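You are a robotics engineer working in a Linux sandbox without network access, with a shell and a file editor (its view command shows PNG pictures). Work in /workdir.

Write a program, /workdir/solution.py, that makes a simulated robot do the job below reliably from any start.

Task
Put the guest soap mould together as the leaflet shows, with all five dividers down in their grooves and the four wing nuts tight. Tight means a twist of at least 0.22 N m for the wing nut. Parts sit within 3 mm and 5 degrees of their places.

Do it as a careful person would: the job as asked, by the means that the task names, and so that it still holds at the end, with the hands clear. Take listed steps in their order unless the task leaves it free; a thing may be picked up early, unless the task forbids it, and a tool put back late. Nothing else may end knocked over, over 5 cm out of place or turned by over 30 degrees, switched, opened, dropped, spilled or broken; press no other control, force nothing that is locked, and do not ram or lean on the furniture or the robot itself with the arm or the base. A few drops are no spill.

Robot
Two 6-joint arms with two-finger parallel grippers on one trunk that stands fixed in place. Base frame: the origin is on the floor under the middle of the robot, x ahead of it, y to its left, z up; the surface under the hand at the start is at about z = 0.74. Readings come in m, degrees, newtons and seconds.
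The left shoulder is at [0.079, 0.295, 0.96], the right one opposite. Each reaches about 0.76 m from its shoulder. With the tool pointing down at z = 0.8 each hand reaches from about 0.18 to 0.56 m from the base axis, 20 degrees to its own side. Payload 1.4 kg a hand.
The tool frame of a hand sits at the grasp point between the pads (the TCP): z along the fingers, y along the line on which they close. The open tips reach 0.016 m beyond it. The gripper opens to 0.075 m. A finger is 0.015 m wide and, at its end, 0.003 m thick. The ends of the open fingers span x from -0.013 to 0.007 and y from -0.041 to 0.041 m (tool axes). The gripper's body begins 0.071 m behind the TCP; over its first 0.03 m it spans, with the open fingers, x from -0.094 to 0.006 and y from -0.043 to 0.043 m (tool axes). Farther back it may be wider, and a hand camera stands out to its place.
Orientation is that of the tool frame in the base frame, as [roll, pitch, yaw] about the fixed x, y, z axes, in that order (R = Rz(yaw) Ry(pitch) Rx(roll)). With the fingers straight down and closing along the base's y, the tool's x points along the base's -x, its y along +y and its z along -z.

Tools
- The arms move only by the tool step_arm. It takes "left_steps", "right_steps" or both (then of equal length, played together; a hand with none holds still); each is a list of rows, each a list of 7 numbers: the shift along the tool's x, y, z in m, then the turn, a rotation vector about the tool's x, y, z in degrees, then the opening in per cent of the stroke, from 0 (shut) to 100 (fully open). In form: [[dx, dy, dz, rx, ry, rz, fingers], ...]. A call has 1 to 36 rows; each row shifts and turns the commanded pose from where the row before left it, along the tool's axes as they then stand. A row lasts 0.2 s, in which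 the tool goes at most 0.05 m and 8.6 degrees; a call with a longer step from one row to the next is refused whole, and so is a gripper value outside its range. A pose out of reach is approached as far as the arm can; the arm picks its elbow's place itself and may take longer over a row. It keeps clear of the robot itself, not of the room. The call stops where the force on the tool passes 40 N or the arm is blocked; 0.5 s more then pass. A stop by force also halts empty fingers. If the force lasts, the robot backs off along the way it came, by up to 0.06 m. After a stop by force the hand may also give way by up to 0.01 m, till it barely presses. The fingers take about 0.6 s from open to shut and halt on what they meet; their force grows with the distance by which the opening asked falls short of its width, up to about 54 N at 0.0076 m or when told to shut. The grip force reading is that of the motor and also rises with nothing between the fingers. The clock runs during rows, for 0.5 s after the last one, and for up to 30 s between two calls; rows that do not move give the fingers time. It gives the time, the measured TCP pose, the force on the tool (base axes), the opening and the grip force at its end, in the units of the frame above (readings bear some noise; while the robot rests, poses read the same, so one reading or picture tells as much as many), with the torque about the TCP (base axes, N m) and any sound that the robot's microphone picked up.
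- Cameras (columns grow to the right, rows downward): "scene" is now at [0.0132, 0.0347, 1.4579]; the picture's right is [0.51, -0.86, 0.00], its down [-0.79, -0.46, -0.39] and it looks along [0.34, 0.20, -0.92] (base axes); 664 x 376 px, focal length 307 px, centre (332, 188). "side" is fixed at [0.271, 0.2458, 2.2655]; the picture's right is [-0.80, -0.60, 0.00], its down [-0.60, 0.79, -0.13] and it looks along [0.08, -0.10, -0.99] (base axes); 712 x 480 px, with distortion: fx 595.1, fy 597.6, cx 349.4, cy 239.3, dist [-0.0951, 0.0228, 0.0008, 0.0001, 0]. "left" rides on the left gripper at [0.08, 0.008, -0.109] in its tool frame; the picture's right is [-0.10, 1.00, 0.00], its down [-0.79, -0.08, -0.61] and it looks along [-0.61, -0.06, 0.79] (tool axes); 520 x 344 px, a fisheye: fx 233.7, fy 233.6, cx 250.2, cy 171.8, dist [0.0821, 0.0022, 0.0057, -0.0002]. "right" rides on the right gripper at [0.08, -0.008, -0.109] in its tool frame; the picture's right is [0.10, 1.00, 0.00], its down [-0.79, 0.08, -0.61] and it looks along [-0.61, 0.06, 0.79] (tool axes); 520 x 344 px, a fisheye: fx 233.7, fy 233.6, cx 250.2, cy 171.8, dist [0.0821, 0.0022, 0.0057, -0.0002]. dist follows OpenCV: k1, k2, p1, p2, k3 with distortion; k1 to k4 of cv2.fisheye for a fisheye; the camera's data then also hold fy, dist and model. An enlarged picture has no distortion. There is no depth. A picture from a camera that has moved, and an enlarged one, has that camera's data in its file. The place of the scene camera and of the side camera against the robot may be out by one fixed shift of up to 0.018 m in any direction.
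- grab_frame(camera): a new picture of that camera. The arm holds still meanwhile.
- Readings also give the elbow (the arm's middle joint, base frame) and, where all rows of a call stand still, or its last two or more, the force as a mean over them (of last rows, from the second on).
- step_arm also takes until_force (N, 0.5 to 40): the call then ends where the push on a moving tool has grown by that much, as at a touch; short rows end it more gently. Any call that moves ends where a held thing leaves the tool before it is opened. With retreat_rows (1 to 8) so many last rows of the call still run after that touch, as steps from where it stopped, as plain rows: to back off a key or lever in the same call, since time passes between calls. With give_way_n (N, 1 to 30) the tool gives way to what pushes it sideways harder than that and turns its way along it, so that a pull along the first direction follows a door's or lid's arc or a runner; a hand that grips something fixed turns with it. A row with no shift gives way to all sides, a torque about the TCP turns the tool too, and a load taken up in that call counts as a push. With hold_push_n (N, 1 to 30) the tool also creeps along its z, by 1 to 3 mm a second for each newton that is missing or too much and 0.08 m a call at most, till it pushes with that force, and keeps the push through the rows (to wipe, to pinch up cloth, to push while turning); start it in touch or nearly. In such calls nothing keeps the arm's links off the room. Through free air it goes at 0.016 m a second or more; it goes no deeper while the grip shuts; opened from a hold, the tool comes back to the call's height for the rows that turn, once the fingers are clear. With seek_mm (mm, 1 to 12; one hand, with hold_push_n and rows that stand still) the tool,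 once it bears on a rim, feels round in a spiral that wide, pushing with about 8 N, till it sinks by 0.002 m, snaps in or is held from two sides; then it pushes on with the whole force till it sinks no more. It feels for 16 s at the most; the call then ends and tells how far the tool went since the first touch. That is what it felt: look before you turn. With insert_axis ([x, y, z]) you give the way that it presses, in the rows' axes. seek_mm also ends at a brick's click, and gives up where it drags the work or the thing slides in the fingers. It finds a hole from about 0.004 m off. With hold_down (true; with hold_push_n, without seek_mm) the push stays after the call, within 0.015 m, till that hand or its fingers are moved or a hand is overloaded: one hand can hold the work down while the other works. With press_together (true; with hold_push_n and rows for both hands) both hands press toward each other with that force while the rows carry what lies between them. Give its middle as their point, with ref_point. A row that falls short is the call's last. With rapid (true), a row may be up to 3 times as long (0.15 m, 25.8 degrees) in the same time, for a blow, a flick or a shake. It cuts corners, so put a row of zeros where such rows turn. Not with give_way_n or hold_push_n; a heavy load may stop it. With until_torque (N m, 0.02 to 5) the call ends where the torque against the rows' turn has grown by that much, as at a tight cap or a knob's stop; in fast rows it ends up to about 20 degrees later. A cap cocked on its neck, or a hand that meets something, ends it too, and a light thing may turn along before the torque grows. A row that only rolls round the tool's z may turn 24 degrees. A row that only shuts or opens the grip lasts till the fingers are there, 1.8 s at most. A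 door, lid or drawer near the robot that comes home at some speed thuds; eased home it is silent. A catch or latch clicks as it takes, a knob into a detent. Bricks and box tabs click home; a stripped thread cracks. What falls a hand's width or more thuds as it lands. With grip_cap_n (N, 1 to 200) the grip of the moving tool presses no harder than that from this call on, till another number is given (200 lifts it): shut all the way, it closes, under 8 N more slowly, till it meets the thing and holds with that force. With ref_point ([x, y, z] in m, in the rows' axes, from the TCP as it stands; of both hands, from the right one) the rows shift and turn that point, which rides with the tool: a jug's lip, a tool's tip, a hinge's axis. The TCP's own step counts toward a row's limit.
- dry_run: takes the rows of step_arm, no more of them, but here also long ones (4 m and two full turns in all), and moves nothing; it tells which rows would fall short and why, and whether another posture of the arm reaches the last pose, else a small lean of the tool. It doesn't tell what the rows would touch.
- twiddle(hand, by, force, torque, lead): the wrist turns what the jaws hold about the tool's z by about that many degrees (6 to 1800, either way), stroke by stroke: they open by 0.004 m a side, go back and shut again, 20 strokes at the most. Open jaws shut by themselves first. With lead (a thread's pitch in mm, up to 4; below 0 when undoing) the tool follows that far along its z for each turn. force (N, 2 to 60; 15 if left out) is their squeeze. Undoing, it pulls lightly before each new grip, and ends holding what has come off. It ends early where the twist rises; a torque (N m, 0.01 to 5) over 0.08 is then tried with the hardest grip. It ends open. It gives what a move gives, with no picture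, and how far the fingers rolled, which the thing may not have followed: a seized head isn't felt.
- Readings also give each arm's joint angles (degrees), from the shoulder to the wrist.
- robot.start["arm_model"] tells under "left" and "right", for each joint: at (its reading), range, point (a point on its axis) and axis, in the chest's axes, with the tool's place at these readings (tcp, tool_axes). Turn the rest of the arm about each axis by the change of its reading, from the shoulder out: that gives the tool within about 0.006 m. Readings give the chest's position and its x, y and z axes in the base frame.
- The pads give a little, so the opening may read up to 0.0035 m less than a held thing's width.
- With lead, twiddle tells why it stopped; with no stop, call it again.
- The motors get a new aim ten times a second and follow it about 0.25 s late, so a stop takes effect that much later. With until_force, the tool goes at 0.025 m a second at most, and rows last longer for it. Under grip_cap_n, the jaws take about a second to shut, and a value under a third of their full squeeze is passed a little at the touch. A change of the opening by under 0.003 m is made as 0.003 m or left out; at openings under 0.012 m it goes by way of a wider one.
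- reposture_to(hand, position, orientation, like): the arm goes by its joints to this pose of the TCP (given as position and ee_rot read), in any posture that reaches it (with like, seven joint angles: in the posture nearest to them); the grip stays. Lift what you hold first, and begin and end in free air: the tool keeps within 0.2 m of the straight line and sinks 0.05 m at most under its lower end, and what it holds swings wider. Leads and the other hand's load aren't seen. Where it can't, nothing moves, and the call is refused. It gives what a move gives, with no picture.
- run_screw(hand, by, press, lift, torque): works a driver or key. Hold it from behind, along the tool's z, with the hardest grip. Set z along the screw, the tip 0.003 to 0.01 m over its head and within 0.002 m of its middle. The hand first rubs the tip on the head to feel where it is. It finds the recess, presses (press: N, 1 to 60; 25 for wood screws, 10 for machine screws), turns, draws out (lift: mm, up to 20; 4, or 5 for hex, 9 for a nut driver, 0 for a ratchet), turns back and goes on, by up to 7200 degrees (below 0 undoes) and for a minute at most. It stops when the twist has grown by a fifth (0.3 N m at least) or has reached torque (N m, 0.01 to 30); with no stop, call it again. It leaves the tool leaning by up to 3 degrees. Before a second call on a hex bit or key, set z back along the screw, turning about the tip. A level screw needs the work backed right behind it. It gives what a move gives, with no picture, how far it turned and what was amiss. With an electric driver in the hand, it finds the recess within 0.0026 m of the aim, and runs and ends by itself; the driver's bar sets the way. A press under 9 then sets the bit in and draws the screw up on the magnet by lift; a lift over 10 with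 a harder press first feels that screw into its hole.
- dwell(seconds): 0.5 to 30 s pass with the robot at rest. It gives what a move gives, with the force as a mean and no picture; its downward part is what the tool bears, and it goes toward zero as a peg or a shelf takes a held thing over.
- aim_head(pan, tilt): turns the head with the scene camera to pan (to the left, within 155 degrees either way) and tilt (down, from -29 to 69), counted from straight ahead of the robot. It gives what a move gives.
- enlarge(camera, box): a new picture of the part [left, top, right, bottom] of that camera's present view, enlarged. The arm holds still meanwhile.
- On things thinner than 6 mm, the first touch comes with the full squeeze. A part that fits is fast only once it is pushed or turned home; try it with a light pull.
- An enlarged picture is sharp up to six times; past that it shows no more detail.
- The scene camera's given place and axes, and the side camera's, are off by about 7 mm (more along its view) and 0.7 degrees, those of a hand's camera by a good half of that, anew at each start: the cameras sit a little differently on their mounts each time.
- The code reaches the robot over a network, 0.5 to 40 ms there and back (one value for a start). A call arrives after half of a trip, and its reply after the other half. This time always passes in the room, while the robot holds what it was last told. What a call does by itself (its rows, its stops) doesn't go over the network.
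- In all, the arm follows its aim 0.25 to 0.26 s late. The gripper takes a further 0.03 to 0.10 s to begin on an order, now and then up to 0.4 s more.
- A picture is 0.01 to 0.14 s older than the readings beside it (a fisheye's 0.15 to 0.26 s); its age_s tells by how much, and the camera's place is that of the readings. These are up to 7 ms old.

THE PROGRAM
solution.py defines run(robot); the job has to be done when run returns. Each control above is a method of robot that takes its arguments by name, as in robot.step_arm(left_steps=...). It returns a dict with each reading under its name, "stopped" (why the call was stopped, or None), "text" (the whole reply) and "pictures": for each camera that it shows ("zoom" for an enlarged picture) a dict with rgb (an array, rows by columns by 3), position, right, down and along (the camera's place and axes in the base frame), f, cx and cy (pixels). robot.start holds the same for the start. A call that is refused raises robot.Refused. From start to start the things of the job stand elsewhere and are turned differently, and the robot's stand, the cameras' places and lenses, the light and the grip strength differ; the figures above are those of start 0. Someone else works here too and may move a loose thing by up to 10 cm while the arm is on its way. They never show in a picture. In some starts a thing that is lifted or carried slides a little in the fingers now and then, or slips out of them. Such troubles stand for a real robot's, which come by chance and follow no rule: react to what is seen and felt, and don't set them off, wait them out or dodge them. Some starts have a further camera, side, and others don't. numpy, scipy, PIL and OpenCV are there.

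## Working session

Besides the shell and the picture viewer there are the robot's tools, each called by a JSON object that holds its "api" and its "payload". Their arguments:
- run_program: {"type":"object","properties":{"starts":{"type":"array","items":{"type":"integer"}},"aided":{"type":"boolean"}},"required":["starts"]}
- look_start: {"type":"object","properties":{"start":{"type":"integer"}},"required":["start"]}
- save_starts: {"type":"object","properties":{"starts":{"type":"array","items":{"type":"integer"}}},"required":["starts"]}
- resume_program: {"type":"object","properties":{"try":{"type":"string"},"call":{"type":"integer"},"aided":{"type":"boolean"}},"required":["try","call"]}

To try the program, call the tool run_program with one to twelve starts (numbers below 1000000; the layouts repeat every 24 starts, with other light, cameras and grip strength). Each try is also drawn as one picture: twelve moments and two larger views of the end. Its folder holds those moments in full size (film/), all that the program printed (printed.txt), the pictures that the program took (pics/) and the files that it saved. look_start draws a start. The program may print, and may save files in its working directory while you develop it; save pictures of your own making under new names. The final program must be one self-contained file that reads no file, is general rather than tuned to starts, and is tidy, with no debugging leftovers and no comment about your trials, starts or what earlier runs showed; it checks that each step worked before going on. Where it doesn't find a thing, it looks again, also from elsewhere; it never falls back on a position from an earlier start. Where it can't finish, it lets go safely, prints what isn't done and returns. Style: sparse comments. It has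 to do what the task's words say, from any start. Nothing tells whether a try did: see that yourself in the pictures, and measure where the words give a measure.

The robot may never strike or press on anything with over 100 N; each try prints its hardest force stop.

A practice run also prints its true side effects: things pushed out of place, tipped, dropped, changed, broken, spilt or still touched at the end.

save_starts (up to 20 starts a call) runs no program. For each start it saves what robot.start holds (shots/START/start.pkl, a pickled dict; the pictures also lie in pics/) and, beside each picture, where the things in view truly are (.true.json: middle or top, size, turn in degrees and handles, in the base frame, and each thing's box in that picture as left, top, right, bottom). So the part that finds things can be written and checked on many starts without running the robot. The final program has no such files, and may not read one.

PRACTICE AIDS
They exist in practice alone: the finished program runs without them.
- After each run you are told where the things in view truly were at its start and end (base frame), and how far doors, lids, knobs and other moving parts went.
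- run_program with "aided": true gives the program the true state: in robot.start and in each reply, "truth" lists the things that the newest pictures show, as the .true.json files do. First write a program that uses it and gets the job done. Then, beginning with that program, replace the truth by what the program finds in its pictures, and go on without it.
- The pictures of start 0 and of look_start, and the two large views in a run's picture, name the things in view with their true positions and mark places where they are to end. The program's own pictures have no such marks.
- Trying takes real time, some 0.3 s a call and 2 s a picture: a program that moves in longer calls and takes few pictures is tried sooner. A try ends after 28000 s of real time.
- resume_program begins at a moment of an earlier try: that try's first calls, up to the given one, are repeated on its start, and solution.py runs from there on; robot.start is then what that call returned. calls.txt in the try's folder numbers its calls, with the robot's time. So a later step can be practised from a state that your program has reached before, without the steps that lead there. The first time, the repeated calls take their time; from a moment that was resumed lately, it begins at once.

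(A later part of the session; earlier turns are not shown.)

```bash
cd /workdir; cat src/a_base.py src/b_shapes.py
```

```text
"""Assembles the guest soap mould with both arms, guided by model fits to the camera pictures."""
from functools import cached_property

import cv2
import numpy as np
from scipy.spatial import ConvexHull
from scipy.spatial.transform import Rotation

MM = 0.001
DEG = np.pi / 180
TABLE = 0.74
HANDS = ("left", "right")
UP = np.array([0.0, 0.0, 1.0])


class Trouble(Exception):
    pass


# ---------------------------------------------------------------- geometry

def rot(v):
    return cv2.Rodrigues(np.asarray(v, float))[0]


def rotvec(R):
    return Rotation.from_matrix(R).as_rotvec()


def pose(R=None, p=None):
    T = np.eye(4)
    if R is not None:
        T[:3, :3] = R
    if p is not None:
        T[:3, 3] = p
    return T


def shift(x=0.0, y=0.0, z=0.0):
    return pose(p=(x, y, z))


def turn(x=0.0, y=0.0, z=0.0):
    return pose(rot((x, y, z)))


def flat(x, y, yaw, z=TABLE):
    return pose(rot((0, 0, yaw)), (x, y, z))


def inv(T):
    return pose(T[:3, :3].T, -T[:3, :3].T @ T[:3, 3])


def apply(T, X):
    return np.asarray(X, float) @ T[:3, :3].T + T[:3, 3]


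def twist(v):
    return pose(rot(v[3:]), v[:3])


def untwist(T):
    return np.r_[T[:3, 3], rotvec(T[:3, :3])]


def yaw_of(T):
    return np.arctan2(T[1, 0], T[0, 0])


def wrap(a, period=2 * np.pi):
    return (a + period / 2) % period - period / 2


def unit(v):
    return v / np.maximum(np.linalg.norm(v, axis=-1, keepdims=True), 1e-12)


def nearest_rotation(M):
    u, _, v = np.linalg.svd(M)
    return u @ v


def blend(A, B, t):
    return A @ twist(t * untwist(inv(A) @ B))


def sigmas(*v):
    """Three lengths in mm and three angles in degrees."""
    return np.array(v, float) * ([MM] * 3 + [DEG] * 3)



# ---------------------------------------------------------------- shapes

GREEN, GREY, WOOD, BROWN, YELLOW, BLUE, OTHER, WHITE, BLACK, STEEL = range(10)
PLAIN, HOLE, ROD, RING = range(4)

PLATE = 19 * MM
WALL_H = 42 * MM
BAR_H = 15 * MM
HUB_H = 8.8 * MM
STUD_X, STUD_Y, STUD_TOP = 108.3 * MM, 72.2 * MM, 87 * MM
CELL_X, CELL_Y, END_X = 43.3 * MM, 21.65 * MM, 91.1 * MM
SLOT, WIDE_SLOT = (4.3 * MM, 3.85 * MM), (13.1 * MM, 4.9 * MM)
RACK_PITCH, RACK_FLOOR = 35 * MM, 6 * MM
STROKE = 75 * MM
TIP = 16 * MM


class Solid:
    """A convex body."""

    def __init__(self, corners):
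        self.corners = np.array(corners, float)
        self.planes = np.unique(ConvexHull(self.corners).equations.round(7), axis=0)

    def blocks(self, eye, X, inset):
        start = self.planes[:, :3] @ eye + self.planes[:, 3] + inset
        rate = (X - eye) @ self.planes[:, :3].T
        with np.errstate(divide="ignore", invalid="ignore"):
            t = -start / rate
        enter = np.where(rate < 0, t, 0.0).max(1)
        leave = np.where(rate >= 0, t, 1.0).min(1)
        return np.maximum(enter, 0) < np.minimum(leave, 1)

    def distance(self, X):
        return (X @ self.planes[:, :3].T + self.planes[:, 3]).max(-1)


def box(x0, x1, y0, y1, z0, z1):
    return Solid([(x, y, z) for x in (x0, x1) for y in (y0, y1) for z in (z0, z1)])


def post(x, y, z0, z1, radius):
    return Solid([(x + radius * np.cos(t), y + radius * np.sin(t), z) for t in np.arange(10) * np.pi / 5 for z in (z0, z1)])


class Shape:
    """Points along a part's edges, each with its direction and the normals of the two faces that meet there."""

    def __init__(self, name, colour, size, spacing=3.1 * MM):
        self.name, self.colour, self.size, self.spacing = name, colour, np.array(size) * MM, spacing
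        self.rows = np.zeros((0, 15))
        self.solids = []

    def add(self, P, along, a, b, radius, kind=PLAIN, colour=None):
        n = len(P)
        tail = [radius, kind, self.colour if colour is None else colour]
        self.rows = np.vstack([self.rows, np.hstack([P] + [np.broadcast_to(v, (n, 3)) for v in (along, a, b, tail)])])

    def edge(self, p, q, a, b, radius, kind=PLAIN, colour=None):
        p, q = np.array(p, float), np.array(q, float)
        length = np.linalg.norm(q - p)
        n = int(length / self.spacing) + (2 if length > 1.1 * self.spacing else 1)
        trim = min(0.3 * length, 0.4 * self.spacing)
        s = np.linspace(trim, length - trim, n) / length if n > 1 else np.array([0.5])
        self.add(p + s[:, None] * (q - p), (q - p) / length, a, b, radius, kind, colour)

    def prism(self, outline, lo, hi, radius, frame=np.eye(3)):
        """An anticlockwise outline, drawn out along the third of the frame's axes."""
        pts = np.array(outline, float) @ frame[:2]
        w = frame[2]
        steps = unit(np.roll(pts, -1, 0) - pts)
        normals = np.cross(steps, np.cross(frame[0], frame[1]))
        for i, p in enumerate(pts):
            q = pts[(i + 1) % len(pts)]
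            self.edge(p + lo * w, q + lo * w, -w, normals[i], radius)
            if hi is not None:
                self.edge(p + hi * w, q + hi * w, w, normals[i], radius)
                if normals[i - 1] @ steps[i] < -0.5:
                    self.edge(p + lo * w, p + hi * w, normals[i - 1], normals[i], radius)

    def ring(self, x, y, z, radius, kind=HOLE, colour=None, n=20):
        t = np.arange(n) * 2 * np.pi / n
        out = np.c_[np.cos(t), np.sin(t), np.zeros(n)]
        self.add(radius * out + (x, y, z), np.cross(UP, out), UP, -out if kind == HOLE else out, 0.0, kind, colour)

    def rod(self, x, y, z0, z1, radius):
        for side in (1, -1):
            self.edge((x, y, z0), (x, y, z1), (side, 0, 0), (0, 0, 0), radius, ROD, STEEL)

    @cached_property
    def hull(self):
        return Solid(np.vstack([solid.corners for solid in self.solids]))

    def block(self):
        (l, w, h) = self.size
        return box(-l / 2, l / 2, -w / 2, w / 2, 0, h)


UPRIGHT = np.array([(1.0, 0, 0), (0, 0, 1), (0, 1, 0)])


def rectangle(l, w):
    return [(-l / 2, -w / 2), (l / 2, -w / 2), (l / 2, w / 2), (-l / 2, w / 2)]


def wall(name, size, grooves):
    """The grooves (middle, width, depth) are on the +y side."""
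    s = Shape(name, WOOD, size)
    right, y = s.size[:2] / 2
    left = -right
    outline = rectangle(*s.size[:2])[:3]
    s.solids.append(box(left, right, -y, y - max(g[2] for g in grooves), 0, WALL_H))
    for x, w, d in sorted(grooves, reverse=True):
        outline += [(x + w / 2, y), (x + w / 2, y - d), (x - w / 2, y - d), (x - w / 2, y)]
        s.solids.append(box(x + w / 2, right, -y, y, 0, WALL_H))
        right = x - w / 2
    s.solids.append(box(left, right, -y, y, 0, WALL_H))
    s.prism(outline + [(left, y)], 0, WALL_H, 0.5 * MM)
    return s


def long_wall():
    s = wall("long wall", (244, 18, 42), [(k * CELL_X, *SLOT) for k in (-1, 0, 1)] + [(k * END_X, *WIDE_SLOT) for k in (-1, 1)])
    for k in (-1, 1):
        s.ring(k * STUD_X, 0, WALL_H - 0.8 * MM, 3.7 * MM)
    return s


def divider(name, colour, length, cuts, from_top):
    s = Shape(name, colour, (length, 3.2, 50.4))
    (l, t, _), h = s.size / 2, s.size[2]
    w, c, z = 2.2 * MM, 1.8 * MM, 24.5 * MM
    outline = [(-l, 0), (l, 0), (l, h)]
    for x in sorted(cuts, reverse=True):
        outline += [(x + w + c, h), (x + w, h - c), (x + w, z), (x - w, z), (x - w, h - c), (x - w - c, h)]
    outline.append((-l, h))
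    if not from_top:
        outline = [(x, h - z) for x, z in outline[::-1]]
    s.prism(outline, -t, t, 0.3 * MM, UPRIGHT)
    s.solids.append(s.block())
    return s


def plank(name, size):
    s = Shape(name, BROWN, size)
    s.prism(rectangle(*s.size[:2]), 0, s.size[2], 0.7 * MM)
    s.solids.append(s.block())
    return s


def clamp_bar():
    s = plank("clamp bar", (172.2, 30, 15))
    for k in (-1, 1):
        s.ring(k * STUD_Y, 0, BAR_H - 0.8 * MM, 3.85 * MM)
    return s


def mould_base():
    s = Shape("base", GREY, (248, 176, 19))
    s.prism(rectangle(*s.size[:2]), 3 * MM, PLATE, 2 * MM)
    s.solids.append(s.block())
    for x in (-STUD_X, STUD_X):
        for y in (-STUD_Y, STUD_Y):
            s.rod(x, y, PLATE + 2 * MM, STUD_TOP - 2 * MM, 3 * MM)
            s.ring(x, y, STUD_TOP, 2 * MM, RING, STEEL, 12)
            s.solids.append(post(x, y, PLATE, STUD_TOP, 3 * MM))
    return s


def wing_nut():
    s = Shape("wing nut", STEEL, (34, 15, 18), 1.3 * MM)
    s.ring(0, 0, HUB_H - 0.3 * MM, 7.0 * MM, RING, n=36)
    s.ring(0, 0, HUB_H - 0.4 * MM, 3.3 * MM, n=24)
    s.prism([(7.4 * MM * np.cos(t), 7.4 * MM * np.sin(t)) for t in np.arange(30) * np.pi / 15], 0, None, 0.3 * MM)
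    s.rod(0, 0, 0.5 * MM, HUB_H - 0.5 * MM, 7.2 * MM)
    s.solids.append(post(0, 0, 0, HUB_H - 0.4 * MM, 7.3 * MM))
    wing = np.array([(6.5, 2.6), (10.9, 3.2), (16.7, 9.2), (17, 15), (13.6, 18), (9.3, 17.1), (5.8, 8.4)]) * MM
    for outline in (wing, wing[::-1] * (-1, 1)):
        s.prism(outline, -1.7 * MM, 1.7 * MM, 0.4 * MM, UPRIGHT)
        s.solids.append(Solid([(x, y, z) for x, z in outline for y in (-1.7 * MM, 1.7 * MM)]))
    return s


def finger(side):
    """In the tool's frame with the jaws shut; sections are (z, x from, x to, thickness)."""
    s = Shape("finger", BLACK, (0, 0, 0), 1.0 * MM)
    sections = np.array(FINGER) * MM
    rings = [[(x, side * y, z) for x in (x0, x1) for y in (0, t)] for z, x0, x1, t in sections]
    s.solids = [Solid(a + b) for a, b in zip(rings, rings[1:])]
    (slant, _, inner, outer), (slant2, _, _, outer2) = rings[:2]
    X, Y = np.array([1.0, 0, 0]), np.array([0.0, side, 0])
    s.edge(outer, outer2, X, Y, 0.3 * MM)
    s.edge(inner, outer, X, UP, 0.3 * MM)
    s.edge(inner, slant, -Y, UP, 0.3 * MM)
    s.edge(slant, slant2, -Y, unit(UP - X), 0.3 * MM)
    return s


FINGER = [(16, -3, 5, 3), (-4, -23, 6, 6.5), (-26, -46, 6.5, 15), (-52, -75, 7, 24), (-75, -90, 7, 24)]
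SHAPES = dict(base=mould_base(), long=long_wall(), bar=clamp_bar(), nut=wing_nut(), rack=plank("rack", (70, 168.5, 19)),
              short=wall("short wall", (135, 12, 42), [(k * CELL_Y, *SLOT) for k in (-1, 1)]),
              yellow=divider("long divider", YELLOW, 177, (-CELL_X, 0, CELL_X), True),
              blue=divider("short divider", BLUE, 132.9, (-CELL_Y, CELL_Y), False))
FINGERS = {side: finger(side) for side in (-1, 1)}
PALM = Shape("palm", BLACK, (0, 0, 0))
PALM.solids.append(box(-0.094, 0.006, -0.045, 0.045, -0.2, -0.064))
```

```bash
cd /workdir; cat src/c_vision.py
```

```text
# ---------------------------------------------------------------- pictures

# Hues as (log red/green, log blue/green), counted from the table's hue: class, two ends of a line, spread.
HUES = [(GREEN, (-0.01, 0.02), (0.02, -0.06), 0.04), (GREY, (0.11, 0.14), (0.20, -0.08), 0.045),
        (WOOD, (0.29, -0.24), (0.58, -0.95), 0.075), (BROWN, (0.32, 0.03), (0.55, -0.27), 0.055),
        (YELLOW, (0.30, -1.05), (0.42, -2.6), 0.10), (BLUE, (-0.08, 0.36), (-0.65, 0.85), 0.10),
        (OTHER, (0.38, 0.16), (0.9, 0.45), 0.04), (OTHER, (-0.25, -0.25), (-0.9, -0.75), 0.08),
        (OTHER, (0.25, 0.5), (0.8, 1.2), 0.08)]


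def hue_table():
    a, b = np.meshgrid(np.arange(-100, 101) / 100, np.arange(-280, 131) / 100, indexing="ij")
    X = np.dstack([a, b])
    table = np.zeros(a.shape + (OTHER + 1,))
    for kind, p, q, spread in HUES:
        p, d = np.array(p), np.subtract(q, p)
        along = np.clip((X - p) @ d / (d @ d), 0, 1)
        table[..., kind] += (1 + np.sum((X - p - along[..., None] * d) ** 2, -1) / (4 * spread ** 2)) ** -4.0
    table[..., OTHER] += 1e-4
    return (table / table.sum(-1, keepdims=True)).astype(np.float32)


HUE_TABLE = hue_table()


def log_colour(rgb):
    v = np.log(rgb + 4.0)
    return v[..., 0] - v[..., 1], v[..., 2] - v[..., 1], v[..., 1]


class Picture:
    def __init__(self, shot, hue=None):
        self.rgb = cv2.GaussianBlur(shot["rgb"].astype(np.float32), (0, 0), 0.7)
        self.size = np.array(self.rgb.shape[1::-1])
        self.focal = np.array([shot["f"], shot.get("fy", shot["f"])])
        self.centre = np.array([shot["cx"], shot["cy"]]) - 0.5
        self.fisheye = shot["dist"] if shot.get("model") == "fisheye" else None
        self.given = pose(nearest_rotation(np.array([shot["right"], shot["down"], shot["along"]]).T), shot["position"])
        self.find_table(hue)

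    def find_table(self, hue):
        """The table's hue and brightness set the white balance."""
        a, b, light = (v.ravel() for v in log_colour(cv2.resize(self.rgb, None, fx=0.25, fy=0.25, interpolation=cv2.INTER_AREA)))
        lit = light > 3.4
        if hue is None:
            count = np.histogram2d(a[lit], b[lit], bins=(50, 70), range=((-0.35, 0.15), (-0.55, 0.15)))[0]
            count = cv2.GaussianBlur(count, (0, 0), 1.5)
            peaks = np.argwhere((count == cv2.dilate(count, np.ones((5, 5)))) & (count > 0.12 * count.max()))
            hue = peaks[0] / 100 + (-0.345, -0.545) if len(peaks) else np.array([-0.12, -0.2])
        near = lit & (np.hypot(a - hue[0], (b - hue[1]) / 1.5) < 0.045)
        self.hue = np.array([np.median(a[near]), np.median(b[near])]) if near.mean() > 0.03 else hue
        self.light = np.median(light[near]) if near.mean() > 0.03 else np.percentile(light, 60) - 0.3

    def classify(self, rgb):
        a, b, light = log_colour(rgb)
        i = np.clip((a - self.hue[0]) * 100 + 100.5, 0, 200).astype(int)
        j = np.clip((b - self.hue[1]) * 100 + 280.5, 0, 410).astype(int)
        p = HUE_TABLE[i, j]
        light = light - self.light
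        white = p[..., GREY] * np.clip((light + 0.35) / 0.3, 0, 1)
        black = (p[..., GREY] + 0.5 * p[..., OTHER]) * np.clip((-0.3 - light) / 0.3, 0, 1)
        p[..., BROWN] += p[..., WOOD] * np.clip((-0.7 - light) / 0.3, 0, 1) * (b - self.hue[1] > -0.42)
        return np.concatenate([p, np.stack([white, black, np.ones_like(white)], -1)], -1)

    @cached_property
    def grain(self):
        """The direction of the edges as a doubled angle, of length one where they are clear."""
        gx, gy = (cv2.Sobel(self.rgb, -1, *d, scale=0.125) for d in ((1, 0), (0, 1)))
        xx, yy, xy = (gx * gx).sum(2), (gy * gy).sum(2), (gx * gy).sum(2)
        return np.dstack([xx - yy, 2 * xy]) / (xx + yy + (0.018 * (np.linalg.norm(self.rgb, axis=2) + 25)) ** 2)[..., None]

    def project(self, X):
        """Pixels of points given in the camera's frame."""
        if self.fisheye is None:
            return X[..., :2] / np.maximum(X[..., 2:], 1e-4) * self.focal + self.centre
        r = np.maximum(np.hypot(X[..., 0], X[..., 1]), 1e-9)
        t = np.arctan2(r, X[..., 2])
        bent = t * np.polyval(np.r_[self.fisheye[::-1], 1.0], np.minimum(t * t, 2.0))
        return X[..., :2] * (bent / r)[..., None] * self.focal + self.centre

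    def inside(self, uv, margin=0):
        ok = np.all((uv >= margin) & (uv <= self.size - 1 - margin), -1)
        if self.fisheye is not None:
            ok &= np.linalg.norm((uv - self.centre) / self.focal, axis=-1) < 1.12
        return ok

    def sample(self, uv):
        uv = uv.astype(np.float32)
        return cv2.remap(self.rgb, uv[..., 0], uv[..., 1], cv2.INTER_LINEAR, borderMode=cv2.BORDER_REPLICATE)


# ---------------------------------------------------------------- model fitting

class Node:
    """A frame or a part, placed relative to its parent, with a belief about where it is."""

    def __init__(self, T, shape=None, parent=None):
        self.T, self.shape, self.parent = T, shape, parent

    @property
    def world(self):
        return self.T if self.parent is None else self.parent.world @ self.T

    def chain(self):
        return [self] + ([] if self.parent is None else self.parent.chain())

    def attach(self, parent):
        T = self.world
        self.parent, self.T = parent, T if parent is None else inv(parent.world) @ T


class View:
    """Pictures taken from one place; `hiding` are bodies that are in the way but are not fitted."""

    def __init__(self, camera, pictures, hiding=()):
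        self.camera, self.pictures, self.hiding = camera, pictures, list(hiding)


def hidden(part, eye, X, inset):
    T = inv(part.world)
    eye, X = apply(T, eye), apply(T, X)
    near = part.shape.hull.blocks(eye, X, inset)
    if near.any() and len(part.shape.solids) > 1:
        near[near] = np.any([solid.blocks(eye, X[near], inset) for solid in part.shape.solids], 0)
    return near


def visible_edges(part, view, others):
    """The part's edge points that the camera sees: place, outward direction (part's frame), kind and colour."""
    rows = part.shape.rows
    eye = apply(inv(part.world), view.camera.world[:3, 3])
    P, along, a, b = rows[:, :3], rows[:, 3:6], rows[:, 6:9], rows[:, 9:12]
    radius, kind = rows[:, 12:13], rows[:, 13]
    sight = unit(eye - P)
    fa, fb = np.sum(a * sight, 1), np.sum(b * sight, 1)
    out = unit(np.cross(along, sight))
    rod, hole = kind == ROD, kind == HOLE
    out *= np.where(rod, a[:, 0], np.sign(np.sum(out * np.where(hole[:, None], b, a + b), 1)))[:, None]
    rim = np.minimum(fa, fb) < 0.0
    bisector = unit(a + b)
    axis = P - radius * bisector / np.maximum(np.sum(bisector * a, 1, keepdims=True), 0.5)
    X = np.where(rod[:, None], P + radius * out, axis + radius * np.where(rim[:, None], out, bisector))
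    keep = np.where(hole | (kind == RING), fa > 0.3, rod | np.where(rim, np.maximum(fa, fb) > 0.0, np.minimum(fa, fb) > 0.15))
    keep &= np.abs(np.sum(along * sight, 1)) < 0.96
    index = np.flatnonzero(keep)
    world = apply(part.world, X[index])
    exempt = (kind[index] != PLAIN) & (part.shape.colour != STEEL)
    eye = view.camera.world[:3, 3]
    beyond = world + 0.12 * unit(world - eye) + 0.001 * out[index] @ part.world[:3, :3].T
    seen = ~hidden(part, eye, world, 0.45 * MM) | exempt
    alike = np.zeros(len(index), bool)
    for other in others:
        if other is not part:
            seen &= ~hidden(other, eye, world, -0.3 * MM)
            if other.shape.colour == part.shape.colour:
                alike |= hidden(other, eye, beyond, 0.0)
    for other in view.hiding:
        seen &= ~hidden(other, eye, world, -1.0 * MM)
    index, alike = index[seen], alike[seen]
    return dict(X=X[index], along=along[index], out=out[index], rim=rim[index] & ~alike & (kind[index] == PLAIN),
                kind=kind[index], colour=rows[index, 14].astype(int), index=index)


def find_edges(picture, T, edges, reach):
    """Looks across each edge point for the nearest likely edge of the picture, within about `reach` metres."""
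    X = apply(T, edges["X"])
    uv = picture.project(X)
    tangent = unit(picture.project(X + 1e-4 * edges["along"] @ T[:3, :3].T) - uv)
    normal = np.c_[-tangent[:, 1], tangent[:, 0]]
    scale = np.sum((picture.project(X + 1e-4 * edges["out"] @ T[:3, :3].T) - uv) * normal, 1) / 1e-4
    normal *= np.sign(scale)[:, None]
    scale = np.abs(scale)
    index = np.flatnonzero(picture.inside(uv, 4) & (X[:, 2] > 0.02))
    if not len(index):
        return None
    uv, tangent, normal, scale = uv[index], tangent[index], normal[index], scale[index]
    spread = np.clip(reach * scale, 1.0, 30)
    half = int(np.ceil(2 * spread.max())) + 4
    s = np.arange(-half, half + 1.0)
    line = uv[:, None] + s[None, :, None] * normal[:, None]
    width = np.clip(0.0004 * scale, 0.7, 3)[:, None, None] * tangent[:, None]
    rgb = sum(picture.sample(line + k * width) for k in (-1, 0, 1)) / 3
    slope = np.linalg.norm(rgb[:, 2:] - rgb[:, :-2], axis=2)
    contrast = (slope / (np.linalg.norm(rgb[:, 1:-1], axis=2) + 25))[:, 2:-2]
    classes = picture.classify(rgb)
    colour = edges["colour"][index, None]
    own = np.take_along_axis(classes, colour[..., None], 2)[..., 0]
    own = own + (colour == YELLOW) * 0.4 * classes[..., WOOD] + (colour == BROWN) * 0.3 * classes[..., WOOD]
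    inner = np.maximum.reduce([own[:, :-6], own[:, 1:-5], own[:, 2:-4]])
    outer = np.minimum(own[:, 6:], own[:, 5:-1])
    darker = rgb[:, 5:-1].sum(2) < rgb[:, 1:-5].sum(2)
    rim, kind = edges["rim"][index, None], edges["kind"][index, None]
    fits = np.where(rim, inner * (1 - 0.92 * outer), np.where(kind == HOLE, inner * darker, 0.5 * np.minimum(inner, np.maximum(outer, 0.2))))
    fits = np.where(colour == STEEL, 0.8, fits)
    s = s[3:-3]
    peak = (slope[:, 2:-2] >= slope[:, 1:-3]) & (slope[:, 2:-2] > slope[:, 3:-1]) & picture.inside(line[:, 3:-3], 1)
    worth = peak * fits * np.clip((contrast - 0.015) / 0.08, 0, 1)
    score = worth * (0.6 + contrast) * np.exp(-0.5 * (s / spread[:, None]) ** 2) * (np.abs(s) <= 2 * spread[:, None] + 0.5)
    best = score.argmax(1)
    k = np.arange(len(best))
    lo, mid, hi = (slope[k, best + i] for i in (1, 2, 3))
    offset = s[best] + np.clip(0.5 * (lo - hi) / np.minimum(lo - 2 * mid + hi, -1e-6), -0.5, 0.5)
    return dict(index=index, normal=normal, scale=scale, uv=uv + offset[:, None] * normal,
                worth=np.where(score[k, best] > 0, worth[k, best], 0.0))


class Fit:
    """Moves the loose nodes until the parts' edges lie on those in the views.

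    `loose` maps a node to its sigmas or covariance, or to a pair of that and its expected pose.
    """

    def __init__(self, views, parts, loose, scenery=(), reaches=(4, 2, 1, 0.5)):
        self.nodes = list(loose)
        self.priors = [v if isinstance(v, tuple) else (v, n.T.copy()) for n, v in loose.items()]
        others = list(parts) + [p for p in scenery if p not in parts]
        edges = None
        for i, reach in enumerate(reaches):
            if i % 2 == 0:
                edges = [(view, part, visible_edges(part, view, others)) for view in views for part in parts]
            self.matches = []
            for view, part, e in edges:
                for picture in view.pictures:
                    m = find_edges(picture, inv(view.camera.world) @ part.world, e, reach * MM)
                    if m is not None:
                        m.update(view=view, part=part, picture=picture, X=e["X"][m["index"]], rim=e["rim"][m["index"]],
                                 kind=e["kind"][m["index"]], row=e["index"][m["index"]])
                        self.matches.append(m)
            for narrow in (1.0, 0.5, 0.3):
                self.step(reach * MM * narrow)

    def step(self, tolerance):
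        n = 6 * len(self.nodes)
        H, g = np.zeros((n, n)), np.zeros(n)
        for m in self.matches:
            camera, picture = m["view"].camera, m["picture"]
            world = apply(m["part"].world, m["X"])
            X = apply(inv(camera.world), world)
            uv = picture.project(X)
            error = np.sum((uv - m["uv"]) * m["normal"], 1)
            slope = np.stack([np.sum((picture.project(X + 1e-5 * e) - uv) * m["normal"], 1) / 1e-5 for e in np.eye(3)], 1)
            slope = slope @ camera.world[:3, :3].T
            noise = np.hypot(0.35, m["scale"] * np.where(m["rim"], 0.10, 0.25) * MM)
            weight = m["worth"] / (1 + (error / np.hypot(noise, tolerance * m["scale"])) ** 2) ** 2 / noise ** 2 / 6
            J = np.zeros((len(X), n))
            for sign, chain in ((1, m["part"].chain()), (-1, camera.chain())):
                for node in chain:
                    if node in self.nodes:
                        k = 6 * self.nodes.index(node)
                        local = slope @ node.world[:3, :3]
                        J[:, k:k + 6] += sign * np.hstack([local, np.cross(apply(inv(node.world), world), local)])
            H += J.T @ (J * weight[:, None])
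            g += J.T @ (weight * error)
            m.update(error=error, J=J, weight=weight, slope=slope)
        for k, (node, (sigma, expected)) in enumerate(zip(self.nodes, self.priors)):
            k = slice(6 * k, 6 * k + 6)
            A = np.kron(np.eye(2), expected[:3, :3].T @ node.T[:3, :3])
            W = A.T @ np.linalg.inv(sigma if sigma.ndim == 2 else np.diag(sigma ** 2 + 1e-12))
            H[k, k] += W @ A
            g[k] += W @ untwist(inv(expected) @ node.T)
        self.cov = np.linalg.inv(H)
        for node, d in zip(self.nodes, (-self.cov @ g).reshape(-1, 6)):
            node.T = node.T @ twist(d)

    def support(self, part, rims=True):
        """The share of the part's visible edge points that lie on an edge of the picture, and how many do."""
        hits = [((m["worth"] > 0.15) & (np.abs(m["error"]) < np.hypot(0.8, 0.5 * MM * m["scale"])))[m["rim"] | (not rims)]
                for m in self.matches if m["part"] is part]
        hits = np.concatenate(hits) if hits else np.zeros(0)
        return (hits.mean() if len(hits) else 0.0), int(hits.sum())

    def doubt(self, node):
        k = 6 * self.nodes.index(node)
        return self.cov[k:k + 6, k:k + 6]


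def swing_onto(view, parts, node, span=7 * DEG):
    """Turns `node` about the camera so that the parts' outlines meet their colours in the first picture."""
    picture, Tc = view.pictures[0], view.camera.world
    maps = cv2.GaussianBlur(picture.classify(picture.rgb), (0, 0), 2.0)
    X, sign, colour = [], [], []
    for part in parts:
        e = visible_edges(part, view, parts)
        for side in (-1, 1):
            X.append(apply(inv(Tc) @ part.world, e["X"] + side * 0.003 * e["out"])[e["rim"]][::3])
            colour.append(e["colour"][e["rim"]][::3])
            sign.append(np.full(len(X[-1]), -side))
    X, sign, colour = np.vstack(X), np.concatenate(sign), np.concatenate(colour)
    keep = picture.inside(picture.project(X), 10)
    X, sign, colour = X[keep], sign[keep], colour[keep]
    best = np.zeros(3)
    for half, n, rolls in ((span, 17, 5), (span / 6, 7, 5)):
        steps = np.linspace(-half, half, n)
        turns = best + np.array([(a, b, c) for a in steps for b in steps for c in np.linspace(-half, half, rolls) * 0.7])
        uv = picture.project(X @ Rotation.from_rotvec(turns).as_matrix())
        u, v = np.clip(uv + 0.5, 0, picture.size - 1).astype(int).transpose(2, 0, 1)
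        best = turns[np.argmax((maps[v, u, colour] * sign).sum(1))]
    node.T = Tc @ pose(rot(best)) @ inv(Tc) @ node.T


def grid(x=0.0, y=0.0, z=0.0, step=0.5 * MM):
    axes = [np.arange(-round(v / step), round(v / step) + 1) * step for v in (x, y, z)]
    return np.stack(np.meshgrid(*axes, indexing="ij"), -1).reshape(-1, 3)


def search(view, part, others, turns, shifts, step=0.5 * MM):
    """Moves the part by the turn and shift, in its own frame, at which its edges best follow the picture's."""
    picture, start = view.pictures[-1], part.T
    frame = inv(view.camera.world) @ part.world
    field = cv2.GaussianBlur(picture.grain, (0, 0), max(0.5, 0.4 * step * picture.focal[0] / np.linalg.norm(frame[:3, 3])))
    best = (-1.0, start)
    for R in turns:
        part.T = start @ R
        edges = visible_edges(part, view, others)
        X = apply(frame @ R, edges["X"])
        t = unit(picture.project(X + 1e-4 * edges["along"] @ (frame @ R)[:3, :3].T) - picture.project(X))
        uv = picture.project(X + (shifts @ frame[:3, :3].T)[:, None]).astype(np.float32)
        if len(X) > 10:
            found = cv2.remap(field, uv[..., 0], uv[..., 1], cv2.INTER_LINEAR)
            score = (found[..., 0] * (t[:, 1] ** 2 - t[:, 0] ** 2) - found[..., 1] * 2 * t[:, 0] * t[:, 1]).sum(1)
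            score /= max(picture.inside(picture.project(X)).sum(), 10)
            best = max(best, (score.max(), start @ pose(p=shifts[score.argmax()]) @ R), key=lambda b: b[0])
    part.T = best[1]
    return best[0]
```

```bash
cd /workdir; cat src/d_chain.py src/e_arm.py src/f_world.py
```

```text
# ---------------------------------------------------------------- kinematics

def reading_pose(reply, hand):
    return pose(Rotation.from_euler("xyz", reply[hand + "_ee_rot"], degrees=True).as_matrix(), reply[hand + "_position"])


class Chain:
    """One arm's geometry. The angles are swing, shoulder, elbow (0 when straight), wrist pitch, wrist roll and twist."""

    def __init__(self, start, hand):
        model, used = start["arm_model"][hand], [0, 1, 3, 4, 5, 6]
        chest = np.array(start["chest position"])
        P, last = np.array(model["point"])[used] + chest, unit(np.array(model["axis"][6]))
        tool = pose(nearest_rotation(np.array(model["tool_axes"]).T), chest + model["tcp"])
        wrist = P[5] + last * ((P[4] - P[5]) @ last)
        self.root = np.r_[P[0, :2], P[1, 2]]
        self.offset = np.linalg.norm(P[1, :2] - P[0, :2])
        self.links = np.linalg.norm(np.diff([P[1], P[2], P[3], wrist], axis=0), axis=1)
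        self.hand = -apply(inv(tool), wrist) * (1, 0, 1)
        self.limits = np.radians(model["range"])[used]
        self.limits[1:4] += (self.angles(tool) - np.radians(model["at"])[used])[1:4, None]
        self.limits[[0, 4, 5]] -= self.limits[[0, 4, 5]].mean(1, keepdims=True)

    def frames(self, q):
        """The tool's pose, and a point and the axis of each joint."""
        out, side = np.array([np.cos(q[0]), np.sin(q[0]), 0]), np.array([-np.sin(q[0]), np.cos(q[0]), 0])
        pitch = np.cumsum(q[1:4])
        steps = self.links[:, None] * (np.outer(np.sin(pitch), out) + np.outer(np.cos(pitch), UP))
        P = np.cumsum(np.vstack([self.root, self.offset * out, steps, np.zeros(3)]), 0)
        W = rot(q[0] * UP) @ rot((0, pitch[2], 0))
        R = W @ rot((q[4], 0, 0)) @ rot(q[5] * UP)
        return pose(R, P[5] + R @ self.hand), P, np.array([UP, side, side, side, W[:, 0], R[:, 2]])

    def pose(self, q):
        return self.frames(q)[0]

    def solve(self, T):
        """The angles for any number of poses, and how much reach is left over in metres."""
        R = T[..., :3, :3]
        wrist = T[..., :3, 3] - R @ self.hand - self.root
        swing = np.arctan2(wrist[..., 1], wrist[..., 0])
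        c, s = np.cos(swing)[..., None], np.sin(swing)[..., None]
        out, side = c * R[..., 0, :] + s * R[..., 1, :], c * R[..., 1, :] - s * R[..., 0, :]
        pitch = np.arctan2(out[..., 2], R[..., 2, 2]) % (2 * np.pi)
        a, b, w = self.links
        r = np.hypot(wrist[..., 0], wrist[..., 1]) - self.offset - w * np.sin(pitch)
        z = wrist[..., 2] - w * np.cos(pitch)
        elbow = np.arccos(np.clip((r * r + z * z - a * a - b * b) / (2 * a * b), -1, 1))
        shoulder = np.arctan2(r, z) - np.arctan2(b * np.sin(elbow), a + b * np.cos(elbow))
        q = [swing, shoulder, elbow, pitch - shoulder - elbow, -np.arcsin(np.clip(side[..., 2], -1, 1)),
             np.arctan2(side[..., 0], side[..., 1])]
        return np.stack(q, -1), a + b - np.hypot(r, z)

    def angles(self, T):
        return self.solve(T)[0]


# ---------------------------------------------------------------- arms

FRICTION = np.array([0.3, 0.8, 0.45, 0.4, 0.4, 0.45]) * DEG
SWAY = FRICTION * (1, 1, -1, -1, 1, 1)
PLAY = np.array([0.17, 0.03, 0.03, 0.03, 0.08, 0.06]) * DEG
DOWN = np.diag([-1.0, 1.0, -1.0, 1.0])


class Calibration:
    """A Kalman filter for the gap between the tool's reading and its true pose; its last six states are local."""

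    SIGMAS = np.r_[np.array([0.7, 1, 1.5, 2, 1.5, 3.5, 0.1, 0.4, 0.8, 0.8]) * DEG, [0.006] * 6, 0.5 * PLAY[0],
                   sigmas(15, 15, 2, 0.15, 0.15, 0.8), sigmas(1, 1, 1, 0.5, 0.5, 0.5), sigmas(0.8, 0.8, 0.8, 0.2, 0.2, 0.2)]

    def __init__(self, chain):
        self.chain = chain
        self.state = np.zeros(len(self.SIGMAS))
        self.state[6:10] = np.array([0.04, 0.1, 0.7, 1.0]) * DEG
        self.state[16] = PLAY[0]
        self.cov = np.diag(self.SIGMAS ** 2)

    def features(self, q, slack):
        T, P, A = self.chain.frames(q)
        J = np.vstack([np.cross(A, T[:3, 3] - P).T, A.T])
        masses = np.array([(P[1] + P[2]) / 2, (P[2] + P[3]) / 2, P[4], apply(T, (-0.03, 0, -0.09))])
        weights = np.outer([12, 9, 8, 7], -UP)
        load = [A[i] @ np.cross(masses - P[i], weights)[min(i - 1, 3):].sum(0) for i in range(1, 5)]
        base = np.eye(6)
        base[:3, 3:] = np.cross(np.eye(3), T[:3, 3] - P[0]).T
        world = np.hstack([J, J[:, 1:5] * load, J * (q - (0, 0.5, 1, 1.5, 0, 0)), J @ (slack / PLAY[0])[:, None], base])
        turned = np.kron(np.eye(2), T[:3, :3].T)
        return np.hstack([turned @ world, np.eye(6), turned])

    def gap(self, q, slack=np.zeros(6)):
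        return self.features(q, slack) @ self.state

    def doubt(self, q, slack):
        H = self.features(q, slack)
        return H @ self.cov @ H.T

    def travel(self, distance):
        keep = np.ones(len(self.state))
        keep[-6:] = 0.96 * np.exp(-distance / 0.12)
        self.state *= keep
        self.cov = self.cov * np.outer(keep, keep) + np.diag((1 - keep ** 2) * self.SIGMAS ** 2)

    def learn(self, q, slack, change, doubt):
        H = self.features(q, slack)
        before = H @ self.cov @ H.T
        gain = self.cov @ H.T @ np.linalg.inv(before)
        self.state += gain @ change
        self.cov -= gain @ (before - doubt) @ gain.T


class Arm:
    def __init__(self, robot, hand):
        self.robot, self.hand = robot, hand
        self.chain = Chain(robot.start, hand)
        self.calibration = Calibration(self.chain)
        self.aim = reading_pose(robot.start, hand)
        self.q = self.chain.angles(self.aim)
        self.slack = np.zeros(6)
        self.opening = STROKE
        self.tool = Node(self.aim)
        self.camera = Node(inv(self.aim) @ Picture(robot.start["pictures"][hand]).given, parent=self.tool)
        self.fingers = [Node(np.eye(4), FINGERS[side], self.tool) for side in (-1, 1)]
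        self.bodies = self.fingers + [Node(np.eye(4), PALM, self.tool)]
        self.held = None
        self.still = True
        self.note(robot.start, [])

    def note(self, reply, path):
        """Takes in a reply, and follows the play in the gears along the path that led to it."""
        q = self.chain.angles(reading_pose(reply, self.hand))
        motor, link = self.q, self.q + self.slack
        for aim in path:
            motor = np.clip(motor, aim - FRICTION, aim + FRICTION)
            link = np.clip(link, motor - PLAY, motor + PLAY)
        self.slack = np.clip(link - q, -PLAY, PLAY)
        self.calibration.travel(np.linalg.norm((q - self.q) * (0.4, 0.4, 0.3, 0.2, 0.2, 0.1)))
        self.q, self.reply = q, reply
        self.width = reply[self.hand + "_gripper_width"]
        self.force = np.array(reply.get(self.hand + "_mean force", reply[self.hand + "_force"]))
        self.torque = np.array(reply[self.hand + "_torque"])
        self.tool.T = self.chain.pose(q) @ twist(self.calibration.gap(q, self.slack))
        for side, node in zip((-1, 1), self.fingers):
            node.T = shift(y=side * max(self.width, self.held.shape.size[1] if self.held else 0) / 2)

    def angles_for(self, T):
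        q = self.chain.angles(T)
        for _ in range(2):
            q = self.chain.angles(T @ inv(twist(self.calibration.gap(q))))
        return q

    def strides(self, q, goal, pace):
        step = untwist(inv(self.chain.pose(q)) @ self.chain.pose(goal))
        return max(np.linalg.norm(step[:3]) / (0.045 * pace), np.linalg.norm(step[3:]) / (8 * DEG))

    def rows(self, path):
        rows = []
        for q in path:
            T = self.chain.pose(q)
            step = untwist(inv(self.aim) @ T)
            rows.append([*map(float, step[:3]), *map(float, step[3:] / DEG), float(100 * self.opening / STROKE)])
            self.aim = T
        return rows

    def run(self, path, pace=1.0, **options):
        return play({self: path}, pace, **options)

    def wait(self, rows=2, **options):
        return self.run([self.chain.angles(self.aim)] * rows, **options)

    def jaws(self, opening, **options):
        self.opening = opening
        return self.wait(3, **options)

    def track(self, poses):
        """Joint aims that lead the joints' friction along these true poses."""
        path = np.array([self.q] + [self.angles_for(T) for T in poses])
        lead = np.zeros(6)
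        aims = []
        for before, q in zip(path, path[1:]):
            lead = np.clip(lead + 4 * (q - before), -FRICTION, FRICTION)
            aims.append(q + lead)
        return aims

    def glide(self, T, step=0.012, **options):
        start = self.tool.T
        gap = untwist(inv(start) @ T)
        n = int(max(np.linalg.norm(gap[:3]) / step, np.linalg.norm(gap[3:]) / (5 * DEG))) + 1
        return self.run(self.track([blend(start, T, (i + 1) / n) for i in range(n)]), **options)

    def settle(self, T, within=sigmas(1.5, 1.5, 2, 1, 1, 1), tries=4, shake=2.2):
        """Shakes the joints free of their friction about the goal, until the tool rests close enough to it."""
        goal = self.angles_for(T)
        for i in range(tries):
            self.run([goal + SWAY * a * (-1) ** k for k, a in enumerate(np.linspace(shake, 0.8, 8))] + [goal] * 2)
            self.aim = self.chain.pose(goal + (self.q - goal) * (0.7 if i == 0 else 0.4))
            if np.all(np.abs(untwist(inv(T) @ self.tool.T)) < within):
                return True
        return False


def play(paths, pace=1.0, **options):
    """Runs joint paths of equal length, one for each arm given; tells why it stopped early, if it did."""
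    arms = list(paths)
    last = [arm.chain.angles(arm.aim) for arm in arms]
    fine = []
    for goals in zip(*paths.values()):
        n = 1
        while True:
            knots = [np.linspace(q, goal, n + 1) for q, goal in zip(last, goals)]
            if all(arm.strides(a, b, pace) <= 1 for arm, k in zip(arms, knots) for a, b in zip(k, k[1:])):
                break
            n += 1 + n // 4
        fine += list(zip(*[k[1:] for k in knots]))
        last = goals
    for i in range(0, len(fine), 36):
        parts = list(zip(*fine[i:i + 36]))
        reply = arms[0].robot.step_arm(**{arm.hand + "_steps": arm.rows(p) for arm, p in zip(arms, parts)}, **options)
        for arm, p in zip(arms, parts):
            arm.note(reply, [] if reply["stopped"] else p)
            arm.still = len(p) > 1 and np.abs(p[-1] - p[-2]).max() < 1e-6
            if reply["stopped"]:
                arm.aim = arm.chain.pose(arm.q)
        if reply["stopped"]:
            return reply["stopped"]
    return None


# ---------------------------------------------------------------- looking

STANDING = sigmas(1.0, 1.0, 0.1, 0.1, 0.1, 0.5)
RACKED = sigmas(1.5, 1.0, 0.2, 1.0, 0.2, 0.7)
FITTED = sigmas(0.5, 0.5, 0.2, 0.4, 0.1, 0.3)
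GRIPPED = sigmas(1.0, 0.3, 1.0, 0.4, 0.7, 0.5)
DISTURBED = sigmas(4, 4, 0.1, 0.1, 0.1, 3)


class Part(Node):
    def __init__(self, kind, T):
        super().__init__(T, SHAPES[kind])
        self.kind, self.slot = kind, None
        self.sigma = RACKED if kind in ("yellow", "blue") else STANDING

    @property
    def middle(self):
        return apply(self.world, UP * self.shape.size[2] / 2)


class Eyes:
    def __init__(self, robot, arms):
        self.robot, self.arms = robot, arms
        self.hues = {}
        self.parts = []

    def picture(self, camera, box=None):
        if box is None:
            picture = Picture(self.robot.grab_frame(camera=camera)["pictures"][camera], self.hues.get(camera))
            self.hues.setdefault(camera, picture.hue)
            return picture
        return Picture(self.robot.enlarge(camera=camera, box=[int(v) for v in box])["pictures"]["zoom"], self.hues.get(camera))

    def view(self, arm, details=(), half=50):
        """The hand camera's picture, with enlarged ones round the given points."""
        if not arm.still:
            arm.wait()
        pictures = [self.picture(arm.hand)]
        for X in details:
            uv = np.clip(pictures[0].project(apply(inv(arm.camera.world), X)), half, pictures[0].size - half)
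            pictures.append(self.picture(arm.hand, np.r_[uv - half, uv + half]))
        return View(arm.camera, pictures, [body for a in self.arms for body in a.bodies])

    def in_sight(self, view):
        near = []
        for part in self.parts:
            X = apply(inv(view.camera.world) @ part.world, part.shape.rows[::7, :3])
            limit = 0.2 if part.kind == "nut" else 0.36
            if np.sum(view.pictures[0].inside(view.pictures[0].project(X)) & (np.linalg.norm(X, axis=1) < limit)) > 3:
                near.append(part)
        return near

    def calibrate_mount(self, arm):
        """Finds where the camera sits, from the open fingertips."""
        view = self.view(arm, [apply(f.world, UP * 0.008) for f in arm.fingers], 45)
        view.hiding = []
        given, best = arm.camera.T, (0, arm.camera.T)
        for depth in (0, -0.008, 0.008):
            arm.camera.T = given @ shift(z=depth)
            fit = Fit([view], arm.fingers, {arm.camera: (sigmas(4, 4, 8, 0.05, 0.05, 0.3), given)}, reaches=(5, 3, 2, 1, 0.5))
            best = max(best, (min(fit.support(f)[0] for f in arm.fingers), arm.camera.T), key=lambda b: b[0])
        arm.camera.T = best[1]
        return best[0] > 0.55

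    def fit(self, arm, view, unsure=None, reaches=(4, 2, 1, 0.5)):
        """Fits the hand and the parts in sight to a view, and learns from it where the arm truly is."""
        parts = self.in_sight(view)
        expected = arm.tool.T.copy()
        loose = {arm.tool: (arm.calibration.doubt(arm.q, arm.slack), expected)}
        loose.update({p: (unsure or {}).get(p, p.sigma) for p in parts})
        if np.sqrt(np.trace(loose[arm.tool][0][3:, 3:])) > 2 * DEG:
            swing_onto(view, parts, arm.tool)
            Fit([view], parts, {arm.tool: loose[arm.tool]}, self.parts, (12, 8, 5, 3))
        fit = Fit([view], parts, loose, self.parts, reaches)
        arm.calibration.learn(arm.q, arm.slack, untwist(inv(expected) @ arm.tool.T), fit.doubt(arm.tool))
        return fit
```

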